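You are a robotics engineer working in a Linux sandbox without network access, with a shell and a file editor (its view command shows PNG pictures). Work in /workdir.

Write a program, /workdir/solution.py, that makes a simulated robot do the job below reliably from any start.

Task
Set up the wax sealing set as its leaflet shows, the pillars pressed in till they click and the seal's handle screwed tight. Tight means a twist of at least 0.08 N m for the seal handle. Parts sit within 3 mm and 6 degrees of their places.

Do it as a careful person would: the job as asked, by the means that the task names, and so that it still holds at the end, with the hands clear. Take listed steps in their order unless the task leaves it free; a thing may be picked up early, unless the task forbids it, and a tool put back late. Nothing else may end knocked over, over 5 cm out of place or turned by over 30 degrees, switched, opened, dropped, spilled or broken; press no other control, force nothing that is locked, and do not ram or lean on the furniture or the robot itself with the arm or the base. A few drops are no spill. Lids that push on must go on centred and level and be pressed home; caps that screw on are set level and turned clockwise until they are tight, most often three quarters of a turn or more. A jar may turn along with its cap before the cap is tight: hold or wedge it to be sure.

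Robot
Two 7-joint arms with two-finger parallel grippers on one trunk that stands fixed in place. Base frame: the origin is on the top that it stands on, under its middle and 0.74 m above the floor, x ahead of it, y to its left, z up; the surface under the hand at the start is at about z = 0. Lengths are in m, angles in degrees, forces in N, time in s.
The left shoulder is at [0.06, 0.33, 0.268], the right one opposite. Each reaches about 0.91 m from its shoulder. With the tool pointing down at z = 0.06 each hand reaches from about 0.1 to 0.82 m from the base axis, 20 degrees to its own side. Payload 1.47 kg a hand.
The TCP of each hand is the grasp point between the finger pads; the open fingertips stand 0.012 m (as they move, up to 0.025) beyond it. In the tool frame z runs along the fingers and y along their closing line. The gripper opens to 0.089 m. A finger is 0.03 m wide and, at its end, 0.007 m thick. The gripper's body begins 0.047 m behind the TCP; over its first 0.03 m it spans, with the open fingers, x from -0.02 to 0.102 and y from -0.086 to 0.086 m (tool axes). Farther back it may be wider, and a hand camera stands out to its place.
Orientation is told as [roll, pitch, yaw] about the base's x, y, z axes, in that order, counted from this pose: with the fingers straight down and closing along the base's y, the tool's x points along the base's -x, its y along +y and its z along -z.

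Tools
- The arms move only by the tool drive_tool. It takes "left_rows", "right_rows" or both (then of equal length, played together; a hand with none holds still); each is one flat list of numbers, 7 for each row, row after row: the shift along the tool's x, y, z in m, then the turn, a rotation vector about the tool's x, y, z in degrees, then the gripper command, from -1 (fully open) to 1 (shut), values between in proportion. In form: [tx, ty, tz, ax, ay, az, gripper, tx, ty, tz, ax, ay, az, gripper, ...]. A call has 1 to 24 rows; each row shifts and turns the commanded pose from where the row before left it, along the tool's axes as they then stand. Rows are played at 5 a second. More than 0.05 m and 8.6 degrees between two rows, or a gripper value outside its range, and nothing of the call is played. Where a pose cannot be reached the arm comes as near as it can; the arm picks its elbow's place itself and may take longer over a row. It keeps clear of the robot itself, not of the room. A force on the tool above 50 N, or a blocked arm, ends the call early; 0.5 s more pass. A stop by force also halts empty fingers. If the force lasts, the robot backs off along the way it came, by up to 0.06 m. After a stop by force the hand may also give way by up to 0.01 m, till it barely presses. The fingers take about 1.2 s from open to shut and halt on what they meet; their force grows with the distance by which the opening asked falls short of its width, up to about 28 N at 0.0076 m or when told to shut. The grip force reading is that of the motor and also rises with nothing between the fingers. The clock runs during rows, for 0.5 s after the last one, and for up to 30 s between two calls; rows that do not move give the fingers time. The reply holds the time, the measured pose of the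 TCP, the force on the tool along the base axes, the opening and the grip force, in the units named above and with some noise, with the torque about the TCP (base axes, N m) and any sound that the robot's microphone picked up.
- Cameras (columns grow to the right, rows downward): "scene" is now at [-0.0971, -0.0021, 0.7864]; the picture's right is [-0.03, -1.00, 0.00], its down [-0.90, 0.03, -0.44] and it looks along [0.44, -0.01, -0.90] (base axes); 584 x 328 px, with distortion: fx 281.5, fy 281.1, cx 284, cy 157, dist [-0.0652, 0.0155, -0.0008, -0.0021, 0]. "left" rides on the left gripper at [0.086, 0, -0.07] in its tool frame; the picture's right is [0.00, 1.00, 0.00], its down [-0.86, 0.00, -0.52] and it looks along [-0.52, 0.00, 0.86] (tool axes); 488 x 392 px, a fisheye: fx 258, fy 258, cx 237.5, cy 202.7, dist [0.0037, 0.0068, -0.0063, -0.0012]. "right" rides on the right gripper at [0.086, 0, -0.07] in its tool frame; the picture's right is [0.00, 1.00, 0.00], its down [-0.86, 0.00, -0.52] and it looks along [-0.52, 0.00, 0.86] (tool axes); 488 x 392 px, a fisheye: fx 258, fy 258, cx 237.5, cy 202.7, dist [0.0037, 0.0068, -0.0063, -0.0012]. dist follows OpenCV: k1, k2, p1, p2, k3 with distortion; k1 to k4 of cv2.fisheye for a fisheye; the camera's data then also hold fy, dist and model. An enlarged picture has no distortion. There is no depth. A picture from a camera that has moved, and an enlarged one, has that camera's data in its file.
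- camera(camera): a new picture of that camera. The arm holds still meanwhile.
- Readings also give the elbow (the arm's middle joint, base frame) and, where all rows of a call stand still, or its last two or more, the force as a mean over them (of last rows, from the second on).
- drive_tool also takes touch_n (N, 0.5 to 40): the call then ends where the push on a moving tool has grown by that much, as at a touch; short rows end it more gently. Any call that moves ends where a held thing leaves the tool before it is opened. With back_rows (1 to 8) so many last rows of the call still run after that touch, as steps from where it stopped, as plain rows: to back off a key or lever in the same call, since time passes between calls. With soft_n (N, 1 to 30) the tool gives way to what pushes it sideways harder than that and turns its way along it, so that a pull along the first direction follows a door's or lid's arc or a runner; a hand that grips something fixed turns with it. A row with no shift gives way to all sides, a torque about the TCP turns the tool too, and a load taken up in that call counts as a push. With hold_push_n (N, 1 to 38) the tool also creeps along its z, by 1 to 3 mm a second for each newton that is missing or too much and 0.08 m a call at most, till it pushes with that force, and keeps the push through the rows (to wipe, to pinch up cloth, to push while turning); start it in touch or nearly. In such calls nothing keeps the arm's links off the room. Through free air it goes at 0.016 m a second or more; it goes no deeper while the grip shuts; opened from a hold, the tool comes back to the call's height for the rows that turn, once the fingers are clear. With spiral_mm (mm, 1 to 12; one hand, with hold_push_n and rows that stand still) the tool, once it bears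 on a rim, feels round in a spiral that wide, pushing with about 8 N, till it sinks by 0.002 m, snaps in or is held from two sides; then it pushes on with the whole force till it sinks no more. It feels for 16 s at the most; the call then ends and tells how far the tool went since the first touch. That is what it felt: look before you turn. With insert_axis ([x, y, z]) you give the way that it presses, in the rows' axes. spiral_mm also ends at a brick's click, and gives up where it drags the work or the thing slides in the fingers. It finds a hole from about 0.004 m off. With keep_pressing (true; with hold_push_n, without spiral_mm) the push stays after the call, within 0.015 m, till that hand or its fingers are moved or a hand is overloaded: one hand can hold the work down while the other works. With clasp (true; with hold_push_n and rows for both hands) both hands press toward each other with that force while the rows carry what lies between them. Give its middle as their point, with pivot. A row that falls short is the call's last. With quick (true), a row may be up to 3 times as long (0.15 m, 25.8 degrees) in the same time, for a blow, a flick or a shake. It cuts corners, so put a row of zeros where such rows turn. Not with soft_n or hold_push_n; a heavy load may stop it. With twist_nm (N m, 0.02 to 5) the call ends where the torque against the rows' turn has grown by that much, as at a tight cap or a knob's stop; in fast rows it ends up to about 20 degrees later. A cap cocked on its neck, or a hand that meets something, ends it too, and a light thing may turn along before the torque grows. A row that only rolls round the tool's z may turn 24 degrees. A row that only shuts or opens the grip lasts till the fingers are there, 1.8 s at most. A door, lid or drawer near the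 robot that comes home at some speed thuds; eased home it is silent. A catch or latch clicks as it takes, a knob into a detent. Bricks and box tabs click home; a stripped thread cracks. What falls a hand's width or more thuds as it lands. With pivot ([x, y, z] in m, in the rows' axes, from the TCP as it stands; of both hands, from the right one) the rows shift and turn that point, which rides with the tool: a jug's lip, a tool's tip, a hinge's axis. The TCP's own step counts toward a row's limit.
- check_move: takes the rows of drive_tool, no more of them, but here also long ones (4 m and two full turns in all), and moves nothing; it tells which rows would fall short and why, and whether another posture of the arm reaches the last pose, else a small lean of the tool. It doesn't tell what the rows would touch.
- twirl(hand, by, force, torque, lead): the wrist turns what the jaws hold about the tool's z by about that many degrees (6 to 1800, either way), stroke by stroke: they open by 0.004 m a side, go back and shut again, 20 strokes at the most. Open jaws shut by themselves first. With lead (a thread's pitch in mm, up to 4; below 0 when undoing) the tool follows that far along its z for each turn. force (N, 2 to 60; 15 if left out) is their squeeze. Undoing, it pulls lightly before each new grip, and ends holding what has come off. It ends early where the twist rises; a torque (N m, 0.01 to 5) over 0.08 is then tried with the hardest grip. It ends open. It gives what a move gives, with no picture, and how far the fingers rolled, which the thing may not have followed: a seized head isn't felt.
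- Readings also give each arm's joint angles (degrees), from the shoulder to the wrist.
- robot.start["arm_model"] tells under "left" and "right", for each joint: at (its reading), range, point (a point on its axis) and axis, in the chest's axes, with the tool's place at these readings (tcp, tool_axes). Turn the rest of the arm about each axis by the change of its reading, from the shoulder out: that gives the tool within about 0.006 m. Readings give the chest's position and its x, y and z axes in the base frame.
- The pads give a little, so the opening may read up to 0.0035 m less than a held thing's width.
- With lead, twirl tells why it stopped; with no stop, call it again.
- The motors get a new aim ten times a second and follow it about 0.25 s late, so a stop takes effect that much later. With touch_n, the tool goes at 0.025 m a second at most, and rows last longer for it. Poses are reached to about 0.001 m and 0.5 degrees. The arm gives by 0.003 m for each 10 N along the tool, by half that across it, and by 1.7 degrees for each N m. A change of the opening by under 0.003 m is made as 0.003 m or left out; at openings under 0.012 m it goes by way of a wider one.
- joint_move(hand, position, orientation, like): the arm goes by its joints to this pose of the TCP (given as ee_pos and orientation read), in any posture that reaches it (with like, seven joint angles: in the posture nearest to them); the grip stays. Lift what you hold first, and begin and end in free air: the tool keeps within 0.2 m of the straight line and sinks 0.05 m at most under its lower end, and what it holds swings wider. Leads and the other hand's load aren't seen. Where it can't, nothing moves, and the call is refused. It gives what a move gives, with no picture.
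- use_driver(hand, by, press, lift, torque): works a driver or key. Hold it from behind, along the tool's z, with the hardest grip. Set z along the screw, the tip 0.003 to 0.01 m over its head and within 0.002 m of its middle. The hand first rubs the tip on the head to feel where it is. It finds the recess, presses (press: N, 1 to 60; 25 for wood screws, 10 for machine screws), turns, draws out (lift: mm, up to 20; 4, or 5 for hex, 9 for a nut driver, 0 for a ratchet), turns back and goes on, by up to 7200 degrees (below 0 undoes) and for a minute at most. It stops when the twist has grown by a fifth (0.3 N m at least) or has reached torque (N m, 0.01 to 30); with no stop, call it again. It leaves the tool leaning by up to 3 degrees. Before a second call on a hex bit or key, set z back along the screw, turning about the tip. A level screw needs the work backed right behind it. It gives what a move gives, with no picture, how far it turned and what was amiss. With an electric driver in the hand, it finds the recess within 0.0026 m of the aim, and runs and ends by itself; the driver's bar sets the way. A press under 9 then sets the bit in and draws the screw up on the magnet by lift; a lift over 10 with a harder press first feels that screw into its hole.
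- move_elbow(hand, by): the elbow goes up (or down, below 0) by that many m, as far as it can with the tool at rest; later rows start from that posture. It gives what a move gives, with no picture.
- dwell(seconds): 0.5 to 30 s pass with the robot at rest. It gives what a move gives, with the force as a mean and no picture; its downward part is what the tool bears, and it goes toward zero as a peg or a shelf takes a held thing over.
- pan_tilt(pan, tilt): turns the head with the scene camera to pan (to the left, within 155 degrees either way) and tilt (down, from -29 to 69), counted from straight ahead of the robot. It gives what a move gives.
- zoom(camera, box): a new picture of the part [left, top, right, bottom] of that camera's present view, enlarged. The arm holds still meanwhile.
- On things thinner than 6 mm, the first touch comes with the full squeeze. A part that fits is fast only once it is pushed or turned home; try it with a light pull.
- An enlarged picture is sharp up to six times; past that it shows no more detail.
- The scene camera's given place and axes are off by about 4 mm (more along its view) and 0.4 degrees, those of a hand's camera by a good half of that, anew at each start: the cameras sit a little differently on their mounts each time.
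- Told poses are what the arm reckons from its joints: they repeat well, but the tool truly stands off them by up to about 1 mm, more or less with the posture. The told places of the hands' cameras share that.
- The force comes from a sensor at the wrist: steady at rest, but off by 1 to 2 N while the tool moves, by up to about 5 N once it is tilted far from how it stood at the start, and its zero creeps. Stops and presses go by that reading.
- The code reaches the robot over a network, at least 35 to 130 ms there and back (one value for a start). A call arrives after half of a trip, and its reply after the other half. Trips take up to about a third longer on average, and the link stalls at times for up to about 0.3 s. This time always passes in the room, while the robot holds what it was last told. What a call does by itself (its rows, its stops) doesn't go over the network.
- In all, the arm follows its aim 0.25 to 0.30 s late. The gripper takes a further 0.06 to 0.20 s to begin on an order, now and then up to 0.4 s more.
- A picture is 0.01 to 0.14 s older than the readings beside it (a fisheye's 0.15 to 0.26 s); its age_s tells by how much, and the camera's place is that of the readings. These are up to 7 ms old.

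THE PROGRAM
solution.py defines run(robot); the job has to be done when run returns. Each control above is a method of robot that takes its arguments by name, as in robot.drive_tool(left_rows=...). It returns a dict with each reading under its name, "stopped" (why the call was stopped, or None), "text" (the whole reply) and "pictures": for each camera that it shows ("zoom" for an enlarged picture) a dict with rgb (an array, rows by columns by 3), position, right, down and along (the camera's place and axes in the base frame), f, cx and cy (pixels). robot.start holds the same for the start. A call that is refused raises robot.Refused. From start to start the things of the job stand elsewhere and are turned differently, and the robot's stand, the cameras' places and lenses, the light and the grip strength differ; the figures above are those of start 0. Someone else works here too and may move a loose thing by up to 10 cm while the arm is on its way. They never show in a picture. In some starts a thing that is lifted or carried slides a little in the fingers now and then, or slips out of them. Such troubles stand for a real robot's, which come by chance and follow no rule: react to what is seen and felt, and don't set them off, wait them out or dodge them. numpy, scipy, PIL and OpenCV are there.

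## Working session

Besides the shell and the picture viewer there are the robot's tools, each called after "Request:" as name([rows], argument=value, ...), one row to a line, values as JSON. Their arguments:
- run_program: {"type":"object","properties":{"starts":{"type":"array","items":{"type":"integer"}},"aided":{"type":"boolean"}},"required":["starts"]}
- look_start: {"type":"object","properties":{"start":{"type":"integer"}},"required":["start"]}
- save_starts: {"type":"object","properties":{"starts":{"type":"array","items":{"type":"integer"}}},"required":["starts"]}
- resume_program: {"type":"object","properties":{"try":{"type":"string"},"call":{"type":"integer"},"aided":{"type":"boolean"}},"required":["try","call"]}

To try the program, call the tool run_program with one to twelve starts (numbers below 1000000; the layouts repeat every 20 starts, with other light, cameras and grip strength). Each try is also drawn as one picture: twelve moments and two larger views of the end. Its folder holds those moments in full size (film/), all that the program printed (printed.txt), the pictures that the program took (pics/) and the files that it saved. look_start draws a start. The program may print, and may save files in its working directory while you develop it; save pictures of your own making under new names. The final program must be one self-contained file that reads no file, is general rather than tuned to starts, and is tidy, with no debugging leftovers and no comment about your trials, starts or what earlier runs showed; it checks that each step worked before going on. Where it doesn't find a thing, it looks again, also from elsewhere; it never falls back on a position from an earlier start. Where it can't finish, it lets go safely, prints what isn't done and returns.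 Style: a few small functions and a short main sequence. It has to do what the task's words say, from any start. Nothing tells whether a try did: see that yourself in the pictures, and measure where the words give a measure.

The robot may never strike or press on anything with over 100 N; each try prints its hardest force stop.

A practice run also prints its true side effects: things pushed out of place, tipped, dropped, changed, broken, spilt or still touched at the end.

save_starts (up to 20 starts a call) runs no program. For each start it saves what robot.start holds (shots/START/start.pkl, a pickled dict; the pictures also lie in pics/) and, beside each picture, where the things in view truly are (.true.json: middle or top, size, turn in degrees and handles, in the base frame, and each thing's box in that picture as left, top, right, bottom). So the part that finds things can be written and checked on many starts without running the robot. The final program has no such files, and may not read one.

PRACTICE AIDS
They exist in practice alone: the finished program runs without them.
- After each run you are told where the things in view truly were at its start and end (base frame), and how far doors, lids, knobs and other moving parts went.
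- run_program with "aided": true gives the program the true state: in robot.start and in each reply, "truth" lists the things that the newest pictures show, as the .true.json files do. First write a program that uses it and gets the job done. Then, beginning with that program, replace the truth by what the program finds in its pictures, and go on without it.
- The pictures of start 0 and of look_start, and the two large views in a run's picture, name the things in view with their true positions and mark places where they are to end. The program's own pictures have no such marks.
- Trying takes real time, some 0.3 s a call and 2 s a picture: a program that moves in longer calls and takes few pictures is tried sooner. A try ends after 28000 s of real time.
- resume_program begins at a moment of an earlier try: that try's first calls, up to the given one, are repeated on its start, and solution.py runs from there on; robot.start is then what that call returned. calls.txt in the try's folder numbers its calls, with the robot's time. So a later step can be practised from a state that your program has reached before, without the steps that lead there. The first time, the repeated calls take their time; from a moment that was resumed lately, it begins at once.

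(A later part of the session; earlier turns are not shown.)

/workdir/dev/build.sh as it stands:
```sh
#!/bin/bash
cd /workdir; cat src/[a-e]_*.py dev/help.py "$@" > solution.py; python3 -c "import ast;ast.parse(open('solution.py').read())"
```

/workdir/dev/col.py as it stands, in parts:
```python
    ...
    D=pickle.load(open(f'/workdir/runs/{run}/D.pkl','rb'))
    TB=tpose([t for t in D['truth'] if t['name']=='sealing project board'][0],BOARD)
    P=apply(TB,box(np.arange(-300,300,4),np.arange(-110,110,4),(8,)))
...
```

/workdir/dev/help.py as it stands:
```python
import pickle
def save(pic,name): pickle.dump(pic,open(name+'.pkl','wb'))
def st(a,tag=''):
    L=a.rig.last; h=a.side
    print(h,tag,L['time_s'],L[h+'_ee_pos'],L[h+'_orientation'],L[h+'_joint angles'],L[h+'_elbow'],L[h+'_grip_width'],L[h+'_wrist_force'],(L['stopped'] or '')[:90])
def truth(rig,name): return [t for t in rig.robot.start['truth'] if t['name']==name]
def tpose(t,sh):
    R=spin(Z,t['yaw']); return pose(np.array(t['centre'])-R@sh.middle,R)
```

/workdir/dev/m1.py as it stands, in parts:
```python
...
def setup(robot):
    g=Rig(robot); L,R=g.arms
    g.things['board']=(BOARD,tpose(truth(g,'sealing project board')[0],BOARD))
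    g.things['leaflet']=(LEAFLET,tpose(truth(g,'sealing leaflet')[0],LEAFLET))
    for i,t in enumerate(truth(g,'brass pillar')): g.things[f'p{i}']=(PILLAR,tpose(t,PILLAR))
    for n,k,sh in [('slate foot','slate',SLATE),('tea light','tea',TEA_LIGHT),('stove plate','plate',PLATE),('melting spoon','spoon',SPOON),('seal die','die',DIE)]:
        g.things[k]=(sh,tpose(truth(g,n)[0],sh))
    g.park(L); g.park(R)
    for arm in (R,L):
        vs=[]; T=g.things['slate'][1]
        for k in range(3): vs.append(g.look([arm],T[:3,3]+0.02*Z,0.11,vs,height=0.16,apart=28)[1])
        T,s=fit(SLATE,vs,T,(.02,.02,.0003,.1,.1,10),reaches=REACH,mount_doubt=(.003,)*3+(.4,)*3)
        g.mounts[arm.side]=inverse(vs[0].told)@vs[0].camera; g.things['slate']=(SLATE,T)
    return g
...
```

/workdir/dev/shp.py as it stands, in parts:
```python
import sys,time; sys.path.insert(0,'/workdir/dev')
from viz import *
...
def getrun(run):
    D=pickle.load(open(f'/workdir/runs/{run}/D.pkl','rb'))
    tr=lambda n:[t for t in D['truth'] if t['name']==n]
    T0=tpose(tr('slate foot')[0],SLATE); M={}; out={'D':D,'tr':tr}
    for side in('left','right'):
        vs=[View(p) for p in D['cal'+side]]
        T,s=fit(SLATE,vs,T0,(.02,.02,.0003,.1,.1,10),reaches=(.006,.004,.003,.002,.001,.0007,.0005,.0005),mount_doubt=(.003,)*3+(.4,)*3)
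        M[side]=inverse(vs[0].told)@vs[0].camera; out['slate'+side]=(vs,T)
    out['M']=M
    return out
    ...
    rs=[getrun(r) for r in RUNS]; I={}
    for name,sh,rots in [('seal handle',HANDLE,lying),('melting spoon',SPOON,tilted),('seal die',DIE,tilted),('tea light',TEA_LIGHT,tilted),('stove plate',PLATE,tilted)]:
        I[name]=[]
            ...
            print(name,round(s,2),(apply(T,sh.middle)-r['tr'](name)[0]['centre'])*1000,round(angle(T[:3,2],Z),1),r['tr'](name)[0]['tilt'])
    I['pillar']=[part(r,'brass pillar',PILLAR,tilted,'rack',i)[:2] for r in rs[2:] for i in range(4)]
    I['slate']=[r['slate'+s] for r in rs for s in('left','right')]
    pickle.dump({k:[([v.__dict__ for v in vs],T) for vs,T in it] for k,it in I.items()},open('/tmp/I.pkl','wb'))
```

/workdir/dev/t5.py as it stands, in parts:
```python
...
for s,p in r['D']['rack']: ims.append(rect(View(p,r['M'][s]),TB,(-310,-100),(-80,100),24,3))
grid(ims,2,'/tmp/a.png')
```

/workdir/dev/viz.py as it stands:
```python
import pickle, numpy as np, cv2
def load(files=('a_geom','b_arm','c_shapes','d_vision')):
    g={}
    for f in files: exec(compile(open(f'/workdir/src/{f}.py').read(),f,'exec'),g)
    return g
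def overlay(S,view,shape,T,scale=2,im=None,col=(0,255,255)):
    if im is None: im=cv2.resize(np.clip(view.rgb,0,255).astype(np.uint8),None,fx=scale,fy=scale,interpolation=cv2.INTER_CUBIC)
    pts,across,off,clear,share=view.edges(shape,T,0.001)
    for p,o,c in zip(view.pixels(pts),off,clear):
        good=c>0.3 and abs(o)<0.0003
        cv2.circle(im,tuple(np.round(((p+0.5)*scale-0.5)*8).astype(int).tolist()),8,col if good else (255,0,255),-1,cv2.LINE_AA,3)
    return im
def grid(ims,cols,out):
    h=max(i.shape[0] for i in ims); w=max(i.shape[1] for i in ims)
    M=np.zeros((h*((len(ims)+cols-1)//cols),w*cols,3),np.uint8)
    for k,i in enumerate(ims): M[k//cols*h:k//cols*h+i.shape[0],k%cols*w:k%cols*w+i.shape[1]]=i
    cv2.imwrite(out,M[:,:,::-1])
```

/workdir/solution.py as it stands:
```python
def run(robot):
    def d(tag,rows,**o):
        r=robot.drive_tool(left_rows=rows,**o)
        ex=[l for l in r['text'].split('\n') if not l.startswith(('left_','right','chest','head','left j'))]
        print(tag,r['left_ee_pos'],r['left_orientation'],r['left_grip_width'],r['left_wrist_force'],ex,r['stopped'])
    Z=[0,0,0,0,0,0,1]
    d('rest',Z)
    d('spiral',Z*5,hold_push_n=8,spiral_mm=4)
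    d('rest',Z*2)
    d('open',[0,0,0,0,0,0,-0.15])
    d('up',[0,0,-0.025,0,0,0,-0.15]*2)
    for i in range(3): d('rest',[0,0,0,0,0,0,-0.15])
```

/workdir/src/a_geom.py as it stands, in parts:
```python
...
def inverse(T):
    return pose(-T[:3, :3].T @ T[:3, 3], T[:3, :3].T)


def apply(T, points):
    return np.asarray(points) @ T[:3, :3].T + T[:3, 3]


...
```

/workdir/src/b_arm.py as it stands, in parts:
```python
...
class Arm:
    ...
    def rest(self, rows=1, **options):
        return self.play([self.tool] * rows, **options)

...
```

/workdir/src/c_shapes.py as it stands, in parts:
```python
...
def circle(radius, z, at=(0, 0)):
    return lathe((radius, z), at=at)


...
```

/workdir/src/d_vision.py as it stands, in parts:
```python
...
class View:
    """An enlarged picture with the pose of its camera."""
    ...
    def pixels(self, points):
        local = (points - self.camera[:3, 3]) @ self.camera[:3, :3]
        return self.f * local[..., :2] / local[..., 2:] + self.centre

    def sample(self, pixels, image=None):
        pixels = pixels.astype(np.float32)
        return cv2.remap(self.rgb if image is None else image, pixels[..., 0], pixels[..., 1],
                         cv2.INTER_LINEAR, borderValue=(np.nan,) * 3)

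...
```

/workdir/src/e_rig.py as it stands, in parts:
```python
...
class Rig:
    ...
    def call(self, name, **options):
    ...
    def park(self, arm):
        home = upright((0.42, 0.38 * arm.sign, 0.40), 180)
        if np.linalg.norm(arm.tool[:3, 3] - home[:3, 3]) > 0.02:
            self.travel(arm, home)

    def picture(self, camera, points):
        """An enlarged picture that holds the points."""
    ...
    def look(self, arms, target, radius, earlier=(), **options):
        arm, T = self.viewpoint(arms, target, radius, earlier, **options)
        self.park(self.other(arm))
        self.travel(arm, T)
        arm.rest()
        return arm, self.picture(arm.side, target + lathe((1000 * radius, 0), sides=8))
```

```bash
cd /workdir && cat > dev/col2.py <<'E'
import sys; sys.path.insert(0,'/workdir/dev')
from shp import *
def mk(d):
    v=View.__new__(View); v.__dict__.update(d); return v
I={k:[([mk(d) for d in vs],T) for vs,T in it] for k,it in pickle.load(open('/tmp/I.pkl','rb')).items()}
def feat(v,P):
    c=v.sample(v.pixels(P)[None])[0]; c=c[~np.isnan(c).any(1)]
    c=np.log(c+4); return np.c_[c[:,0]-c[:,1],c[:,2]-c[:,1],c.mean(1)-np.median(np.log(v.rgb+4).mean(2))]
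rng=np.random.default_rng(0)
def vol(p,n=200):
    w=rng.dirichlet(np.ones(3),n); return p.mean(0)+.8*(np.einsum('nk,nkd->nd',w,p[rng.integers(len(p),size=(n,3))])-p.mean(0))
spec={'red':('seal handle',vol(HANDLE.pieces[2][1])),'ferrule':('seal handle',vol(HANDLE.pieces[0][1])),'wax':('melting spoon',vol(circle(13,12))),'rim':('melting spoon',circle(16,12.5)),'grip':('melting spoon',vol(SPOON.pieces[3][1])),
 'die':('seal die',vol(DIE.pieces[0][1])),'tea':('tea light',vol(circle(19,15))),'plate':('stove plate',circle(22,8)),'pillar':('pillar',vol(PILLAR.pieces[1][1])),'slate':('slate',vol(box((-88,88),(-45,45),(20,))))}
def rep(k,F): print(f'{k:10s}',*[np.percentile(F[:,i],[3,20,50,80,97]) for i in range(3)])
for k,(n,P) in spec.items(): rep(k,np.vstack([feat(v,apply(T,P)) for vs,T in I[n] for v in vs]))
print('scene')
import glob
acc={}
for f in glob.glob('runs/012*/D.pkl')+['runs/007_start0/D.pkl']:
    D=pickle.load(open(f,'rb')); tr=lambda n:[t for t in D['truth'] if t['name']==n]
    TB=tpose(tr('sealing project board')[0],BOARD)
    for p in D['scene']:
        v=View(p)
        c=lambda n:np.array(tr(n)[0]['centre'])
        for k,P in [('tea',c('tea light')+vol(circle(14,8))),('die',c('seal die')+vol(circle(8,0))),('red',c('seal handle')+vol(circle(4,0))),('plate',c('stove plate')+circle(22,4)),('slate',c('slate foot')+vol(circle(40,10))),
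          ('wax',apply(tpose(tr('melting spoon')[0],SPOON),vol(circle(8,12)))),('grip',apply(tpose(tr('melting spoon')[0],SPOON),box(np.arange(58,92),(0,),(13,)))),('pillar',c('brass pillar')+box((0,),(0,),np.arange(-10,20))),
          ('green',apply(TB,vol(box((-300,300),(-110,110),(8,))))),('wood',apply(TB,vol(box((-200,200),(-130,-180),(0,))))),('beech',apply(TB,box((-248,-203,-157,),(50,55),(24,))))]:
            acc.setdefault(k,[]).append(feat(v,P))
for k,F in acc.items(): rep(k,np.vstack(F))
ims=[]
for n in (9,12):
    D=pickle.load(open(f'runs/012_start{n}/D.pkl','rb')); tr=lambda n:[t for t in D['truth'] if t['name']==n]
    for p in D['scene']:
        v=View(p); ims.append(overlay(S,v,LEAFLET,tpose(tr('sealing leaflet')[0],LEAFLET),1))
grid(ims,2,'/tmp/a.png')
E
python3 dev/col2.py
```

```text
red        [0.34 0.45 0.54 0.61 0.66] [-0.24 -0.2  -0.16 -0.1  -0.06] [-1.12 -0.98 -0.85 -0.59 -0.37]
ferrule    [0.03 0.18 0.25 0.29 0.6 ] [-1.   -0.94 -0.89 -0.69 -0.12] [-0.89 -0.53 -0.37  0.11  0.48]
wax        [0.85 0.9  1.01 1.13 1.22] [-0.2  -0.14 -0.12 -0.09 -0.06] [-1.   -0.92 -0.82 -0.73 -0.55]
rim        [0.21 0.24 0.26 0.29 0.32] [-0.99 -0.93 -0.9  -0.86 -0.78] [-0.85 -0.59 -0.5  -0.18  0.06]
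grip       [0.18 0.25 0.28 0.31 0.34] [-0.35 -0.31 -0.28 -0.21 -0.12] [-1.02 -0.88 -0.78 -0.64 -0.33]
die        [0.13 0.23 0.26 0.3  0.38] [-1.09 -0.98 -0.94 -0.9  -0.73] [-0.78 -0.64 -0.53 -0.46 -0.2 ]
tea        [-0.    0.    0.05  0.08  0.09] [-0.16 -0.15 -0.12 -0.09 -0.08] [0.25 0.3  0.35 0.39 0.47]
plate      [0.13 0.17 0.21 0.27 0.31] [-0.29 -0.23 -0.17 -0.13 -0.1 ] [-0.75 -0.62 -0.47 -0.34 -0.19]
pillar     [0.18 0.26 0.34 0.42 0.5 ] [-1.4  -1.16 -0.96 -0.84 -0.6 ] [-1.03 -0.88 -0.7  -0.5   0.01]
slate      [-0.07 -0.06 -0.04  0.01  0.04] [-0.04 -0.01  0.02  0.03  0.05] [-1.02 -0.69 -0.57 -0.45 -0.31]
scene
tea        [-0.05 -0.    0.03  0.04  0.05] [-0.12 -0.11 -0.09 -0.05 -0.01] [0.12 0.23 0.28 0.42 0.47]
die        [-0.03  0.06  0.26  0.3   0.33] [-1.02 -0.95 -0.82 -0.29  0.  ] [-0.74 -0.62 -0.48 -0.11  0.42]
red        [0.   0.33 0.58 0.65 0.73] [-0.25 -0.22 -0.19 -0.11 -0.01] [-1.13 -1.01 -0.9  -0.58  0.53]
plate      [-0.05  0.17  0.22  0.25  0.29] [-0.23 -0.19 -0.17 -0.14 -0.1 ] [-0.72 -0.56 -0.5  -0.44 -0.02]
slate      [-0.09 -0.07 -0.03 -0.    0.02] [-0.    0.01  0.03  0.06  0.08] [-1.08 -0.67 -0.62 -0.56 -0.51]
wax        [0.14 0.81 1.13 1.17 1.24] [-0.73 -0.39 -0.17 -0.14 -0.1 ] [-0.93 -0.88 -0.83 -0.79 -0.04]
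grip       [-0.05  0.07  0.26  0.32  0.34] [-0.34 -0.31 -0.26 -0.17 -0.14] [-1.07 -0.95 -0.82 -0.06 -0.01]
pillar     [-0.    0.17  0.28  0.35  0.44] [-1.31 -1.06 -0.96 -0.36 -0.15] [-0.81 -0.7  -0.58 -0.19  0.17]
green      [-0.11 -0.07 -0.03  0.01  0.31] [-0.76 -0.16 -0.13 -0.08  0.05] [-0.9  -0.57 -0.1   0.03  0.14]
wood       [-0.02  0.09  0.13  0.15  0.17] [-0.28 -0.26 -0.24 -0.21  0.11] [-0.57 -0.09 -0.03  0.02  0.1 ]
beech      [0.21 0.22 0.25 0.28 0.3 ] [-0.43 -0.42 -0.39 -0.37 -0.35] [-0.42 -0.31 -0.23 -0.16 -0.1 ]
```

View /tmp/a.png

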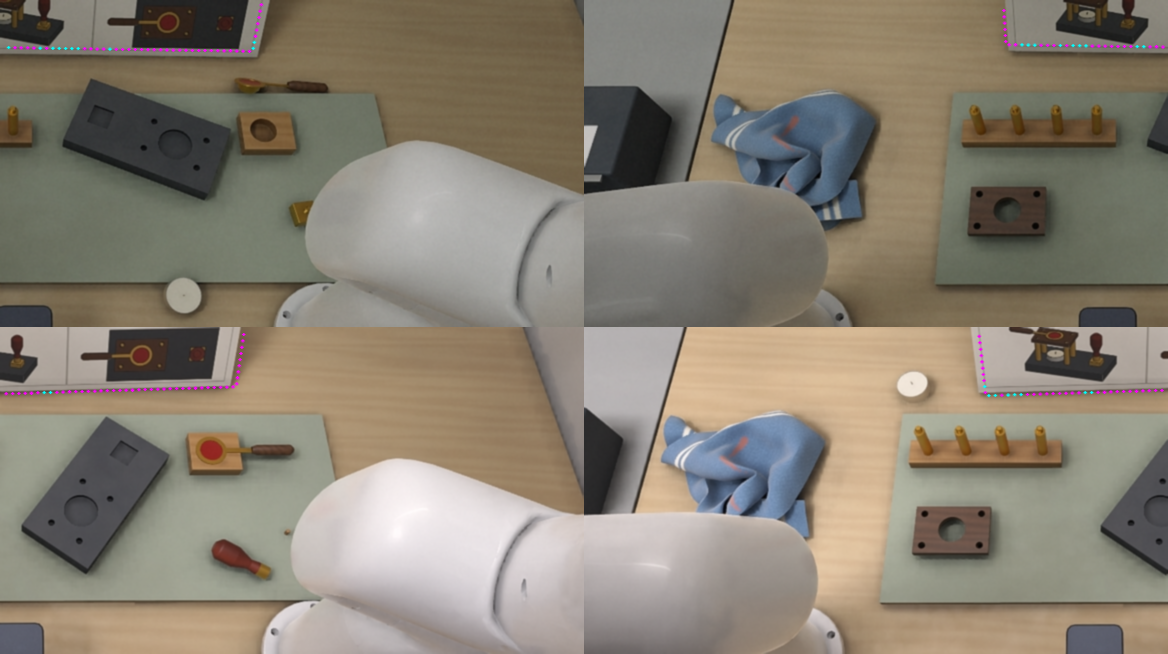

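```bash
cd /workdir && grep -n "def project" -A14 dev/base.py | head -30; cat > dev/col3.py <<'E'
import sys,json; sys.path.insert(0,'/workdir/dev')
from shp import *
rows=[]
for n in range(20):
    st_=pickle.load(open(f'shots/{n}/start.pkl','rb')); tr=json.load(open(f'shots/{n}/pics/000_scene.true.json')); tr=tr if isinstance(tr,list) else tr['things']
    TB=tpose([t for t in tr if t['name']=='sealing project board'][0],BOARD)
    r=[]
    for cam in('scene','left','right'):
        p=st_['pictures'][cam]; v=View(p)
        for P in(box(np.arange(-300,300,4),np.arange(-110,110,4),(8,)),box(np.arange(-200,200,4),np.arange(-160,-130,4),(0,))):
            l=apply(inverse(v.camera),apply(TB,P))
            if cam=='scene': px=v.pixels(apply(TB,P))
            else:
                o=np.linalg.norm(l[:,:2],axis=1,keepdims=True); px=p['f']*l[:,:2]/o*np.arctan2(o,l[:,2:])+v.centre
            c=v.sample(px[None])[0]; c=np.log(c[~np.isnan(c).any(1)]+4); r+=list(np.median(np.c_[c[:,0]-c[:,1],c[:,2]-c[:,1]],0))
    rows.append(r+st_['head pan, tilt'])
rows=np.array(rows); print(rows.min(0)); print(np.median(rows,0)); print(rows.max(0)); print(rows.std(0))
E
python3 dev/col3.py
```

```text
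30:def project(pic,P):
31-    P=np.atleast_2d(np.array(P,float))-pic['position']
32-    X=np.stack([P@pic['right'],P@pic['down'],P@pic['along']],-1)
33-    x,y=X[:,0]/X[:,2],X[:,1]/X[:,2]
34-    m=pic.get('model')
35-    if m=='fisheye':
36-        r=np.hypot(X[:,0],X[:,1])+1e-12; t=np.arctan2(r,X[:,2]); k=pic['dist']
37-        d=t*(1+k[0]*t**2+k[1]*t**4+k[2]*t**6+k[3]*t**8); x,y=X[:,0]/r*d,X[:,1]/r*d
38-    elif m:
39-        k1,k2,p1,p2,k3=pic['dist']; r2=x*x+y*y; s=1+k1*r2+k2*r2**2+k3*r2**3
40-        x,y=x*s+2*p1*x*y+p2*(r2+2*x*x), y*s+p1*(r2+2*y*y)+2*p2*x*y
41-    return np.stack([pic['f']*x+pic['cx'],pic.get('fy',pic['f'])*y+pic['cy']],-1)
42-CAM=np.array([0.086,0,-0.07]); CAX=np.array([-0.52,0,0.854])
43-def look(b,h,P,dist,yaw,elev,name,half=45):
44-    R=down(yaw,elev-58.7)
[ -0.11  -0.19   0.05  -0.29  -0.28  -0.18    nan    nan  -0.09  -0.2     nan    nan -16.6   59.6 ]
[-0.04 -0.12  0.12 -0.22 -0.04 -0.12   nan   nan -0.04 -0.12   nan   nan -1.25 62.85]
[-0.   -0.07  0.16 -0.17  0.01 -0.     nan   nan  0.03 -0.05   nan   nan 20.   65.8 ]
[0.03 0.03 0.03 0.03 0.06 0.04  nan  nan 0.03 0.03  nan  nan 9.21 1.59]
numpy/_core/fromnumeric.py:3860: RuntimeWarning: Mean of empty slice.
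  return _methods._mean(a, axis=axis, dtype=dtype,
numpy/_core/_methods.py:136: RuntimeWarning: invalid value encountered in divide
  ret = um.true_divide(
```

```bash
cd /workdir && cat > dev/collect2.py <<'E'

def run(robot):
    g=Rig(robot); L,R=g.arms
    g.things['board']=(BOARD,tpose(truth(g,'sealing project board')[0],BOARD))
    g.things['leaflet']=(LEAFLET,tpose(truth(g,'sealing leaflet')[0],LEAFLET))
    g.park(L); g.park(R); L.rest()
    g.call('pan_tilt',pan=0,tilt=65)
    pic=g.call('camera',camera='scene')['pictures']['scene']; g.head=View(pic).told
    D={'truth':robot.start['truth'],'scene':[],'full':pic}
    for ys in [(-480,20),(-60,460)]:
        g.picture('scene',box((70,480),ys,(10,))); D['scene'].append(g.raw)
    g.picture('scene',box((100,680),(-500,450),(0,150))); D['wide']=g.raw
    for a in g.arms:
        g.picture(a.side,box((100,480),(a.sign*140,a.sign*580),(10,))); D['park'+a.side]=g.raw
    c=np.array(truth(g,'slate foot')[0]['centre'])+0.01*Z
    for arm in (L,R):
        vs=[]; D['cal'+arm.side]=[]
        for k in range(3):
            a,v=g.look([arm],c,0.11,vs,height=0.16,apart=28); vs.append(v); D['cal'+arm.side].append(g.raw)
    save(D,'D')
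E
dev/build.sh dev/collect2.py
```

```text
(no output)
```

Request:
run_program(starts=[9,12,16], aided=true)

```text
start 9: the program ran to its end; ended at 56 s after 39 calls; force stops 0; side effects: none; picture: runs/017_start9/film.png
truly, at the start (base frame, m): slate foot middle [0.297, -0.146, 0.018], turned 67.0 degrees; tea light middle [0.108, -0.172, 0.012], turned 127.0 degrees; stove plate middle [0.204, 0.11, 0.02], turned -90.0 degrees; melting spoon middle [0.372, -0.319, 0.009], turned -93.0 degrees; seal die middle [0.202, -0.318, 0.02], turned 99.0 degrees; brass pillar middle [0.304, 0.146, 0.046], turned -90.0 degrees; brass pillar middle [0.304, 0.101, 0.046], turned -90.0 degrees; brass pillar middle [0.304, 0.056, 0.046], turned -90.0 degrees; brass pillar middle [0.304, 0.011, 0.046], turned -90.0 degrees; seal handle middle [0.236, -0.476, 0.011], turned 141.0 degrees; sealing leaflet middle [0.519, -0.089, 0.133], turned -91.0 degrees; sealing project board middle [0.244, -0.124, 0.012], turned -90.0 degrees
truly, at the end (base frame, m): slate foot middle [0.297, -0.146, 0.018], turned 67.0 degrees; tea light middle [0.108, -0.172, 0.012], turned 127.0 degrees; stove plate middle [0.204, 0.11, 0.02], turned -90.0 degrees; melting spoon middle [0.372, -0.319, 0.009], turned -93.0 degrees; seal die middle [0.202, -0.318, 0.02], turned 99.0 degrees; brass pillar middle [0.304, 0.146, 0.046], turned -90.0 degrees; brass pillar middle [0.304, 0.101, 0.046], turned -90.0 degrees; brass pillar middle [0.304, 0.056, 0.046], turned -90.0 degrees; brass pillar middle [0.304, 0.011, 0.046], turned -90.0 degrees; seal handle middle [0.236, -0.476, 0.011], turned 141.0 degrees; sealing project board middle [0.244, -0.124, 0.012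], turned -90.0 degrees; sealing leaflet middle [0.519, -0.089, 0.133], turned -91.0 degrees; painting cloth middle [0.261, 0.357, 0.02], its own corners [[0.243, 0.354, 0.001], [0.202, 0.276, 0.007], [0.306, 0.327, 0.001], [0.355, 0.463, 0.018]], 29% lying open; address label middle [0.237, 0.582, 0.075], turned -90.0 degrees; label feeder middle [0.275, 0.582, 0.038], turned -90.0 degrees

start 12: the program ran to its end; ended at 52 s after 36 calls; force stops 0; side effects: none; picture: runs/017_start12/film.png
truly, at the start (base frame, m): slate foot middle [0.252, -0.095, 0.018], turned -36.0 degrees; tea light middle [0.402, 0.226, 0.008], turned 85.0 degrees; stove plate middle [0.204, 0.16, 0.02], turned -90.0 degrees; melting spoon middle [0.304, -0.274, 0.023], turned -90.0 degrees; seal die middle [0.238, -0.395, 0.016], turned -161.0 degrees; brass pillar middle [0.304, 0.196, 0.046], turned -90.0 degrees; brass pillar middle [0.304, 0.151, 0.046], turned -90.0 degrees; brass pillar middle [0.304, 0.106, 0.046], turned -90.0 degrees; brass pillar middle [0.304, 0.061, 0.046], turned -90.0 degrees; seal handle middle [0.168, -0.253, 0.019], turned -117.0 degrees; sealing leaflet middle [0.498, -0.062, 0.133], turned -88.0 degrees; sealing project board middle [0.244, -0.074, 0.012], turned -90.0 degrees
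truly, at the end (base frame, m): slate foot middle [0.252, -0.095, 0.018], turned -36.0 degrees; tea light middle [0.402, 0.226, 0.008], turned 85.0 degrees; stove plate middle [0.204, 0.16, 0.02], turned -90.0 degrees; melting spoon middle [0.304, -0.274, 0.023], turned -90.0 degrees; seal die middle [0.238, -0.395, 0.016], turned -161.0 degrees; brass pillar middle [0.304, 0.196, 0.046], turned -90.0 degrees; brass pillar middle [0.304, 0.151, 0.046], turned -90.0 degrees; brass pillar middle [0.304, 0.106, 0.046], turned -90.0 degrees; brass pillar middle [0.304, 0.061, 0.046], turned -90.0 degrees; seal handle middle [0.168, -0.253, 0.019], turned -117.0 degrees; sealing project board middle [0.244, -0.074, 0.012], turned -90.0 degrees; sealing leaflet middle [0.498, -0.062, 0.133], turned -88.0 degrees; painting cloth middle [0.261, 0.407, 0.02], its own corners [[0.243, 0.404, 0.001], [0.202, 0.326, 0.007], [0.306, 0.377, 0.001], [0.355, 0.513, 0.018]], 29% lying open

start 16: the program ran to its end; ended at 53 s after 34 calls; force stops 0; side effects: none; picture: runs/017_start16/film.png
truly, at the start (base frame, m): slate foot middle [0.263, 0.052, 0.018], turned -21.0 degrees; tea light middle [0.344, 0.375, 0.013], turned 124.0 degrees; stove plate middle [0.207, 0.287, 0.02], turned -90.0 degrees; melting spoon middle [0.304, -0.147, 0.023], turned -90.0 degrees; seal die middle [0.164, -0.247, 0.02], turned 152.0 degrees; brass pillar middle [0.307, 0.323, 0.046], turned -90.0 degrees; brass pillar middle [0.307, 0.278, 0.046], turned -90.0 degrees; brass pillar middle [0.306, 0.233, 0.046], turned -90.0 degrees; brass pillar middle [0.306, 0.188, 0.046], turned -90.0 degrees; seal handle middle [0.362, -0.197, 0.017], turned -22.0 degrees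; sealing leaflet middle [0.508, 0.068, 0.133], turned -91.0 degrees; sealing project board middle [0.245, 0.053, 0.012], turned -90.0 degrees; painting cloth middle [0.261, 0.557, 0.02], its own corners [[0.243, 0.554, 0.001], [0.202, 0.476, 0.007], [0.306, 0.527, 0.001], [0.356, 0.663, 0.018]], 29% lying open; address label middle [0.237, 0.782, 0.075], turned -90.0 degrees
truly, at the end (base frame, m): slate foot middle [0.263, 0.052, 0.018], turned -21.0 degrees; tea light middle [0.344, 0.375, 0.013], turned 124.0 degrees; stove plate middle [0.207, 0.287, 0.02], turned -90.0 degrees; melting spoon middle [0.304, -0.147, 0.023], turned -90.0 degrees; seal die middle [0.164, -0.247, 0.02], turned 152.0 degrees; brass pillar middle [0.307, 0.323, 0.046], turned -90.0 degrees; brass pillar middle [0.307, 0.278, 0.046], turned -90.0 degrees; brass pillar middle [0.306, 0.233, 0.046], turned -90.0 degrees; brass pillar middle [0.306, 0.188, 0.046], turned -90.0 degrees; seal handle middle [0.362, -0.197, 0.017], turned -22.0 degrees; sealing project board middle [0.245, 0.053, 0.012], turned -90.0 degrees; sealing leaflet middle [0.508, 0.068, 0.133], turned -91.0 degrees; painting cloth middle [0.261, 0.557, 0.02], its own corners [[0.243, 0.554, 0.001], [0.202, 0.476, 0.007], [0.306, 0.527, 0.001], [0.356, 0.663, 0.018]], 29% lying open
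```

```bash
cd /workdir && python3 - <<'E'
import sys; sys.path.insert(0,'dev')
from viz import *
ims=[]
for n in (9,16):
    D=pickle.load(open(f'runs/017_start{n}/D.pkl','rb'))
    ims+=[D['wide']['rgb'],D['parkleft']['rgb'],D['parkright']['rgb']]
    print([i.shape for i in ims[-3:]])
grid([cv2.resize(i,None,fx=.85,fy=.85,interpolation=cv2.INTER_AREA) for i in ims],3,'/tmp/a.png')
E
```

```text
[(327, 584, 3), (488, 488, 3), (488, 488, 3)]
[(327, 584, 3), (488, 488, 3), (488, 488, 3)]
```

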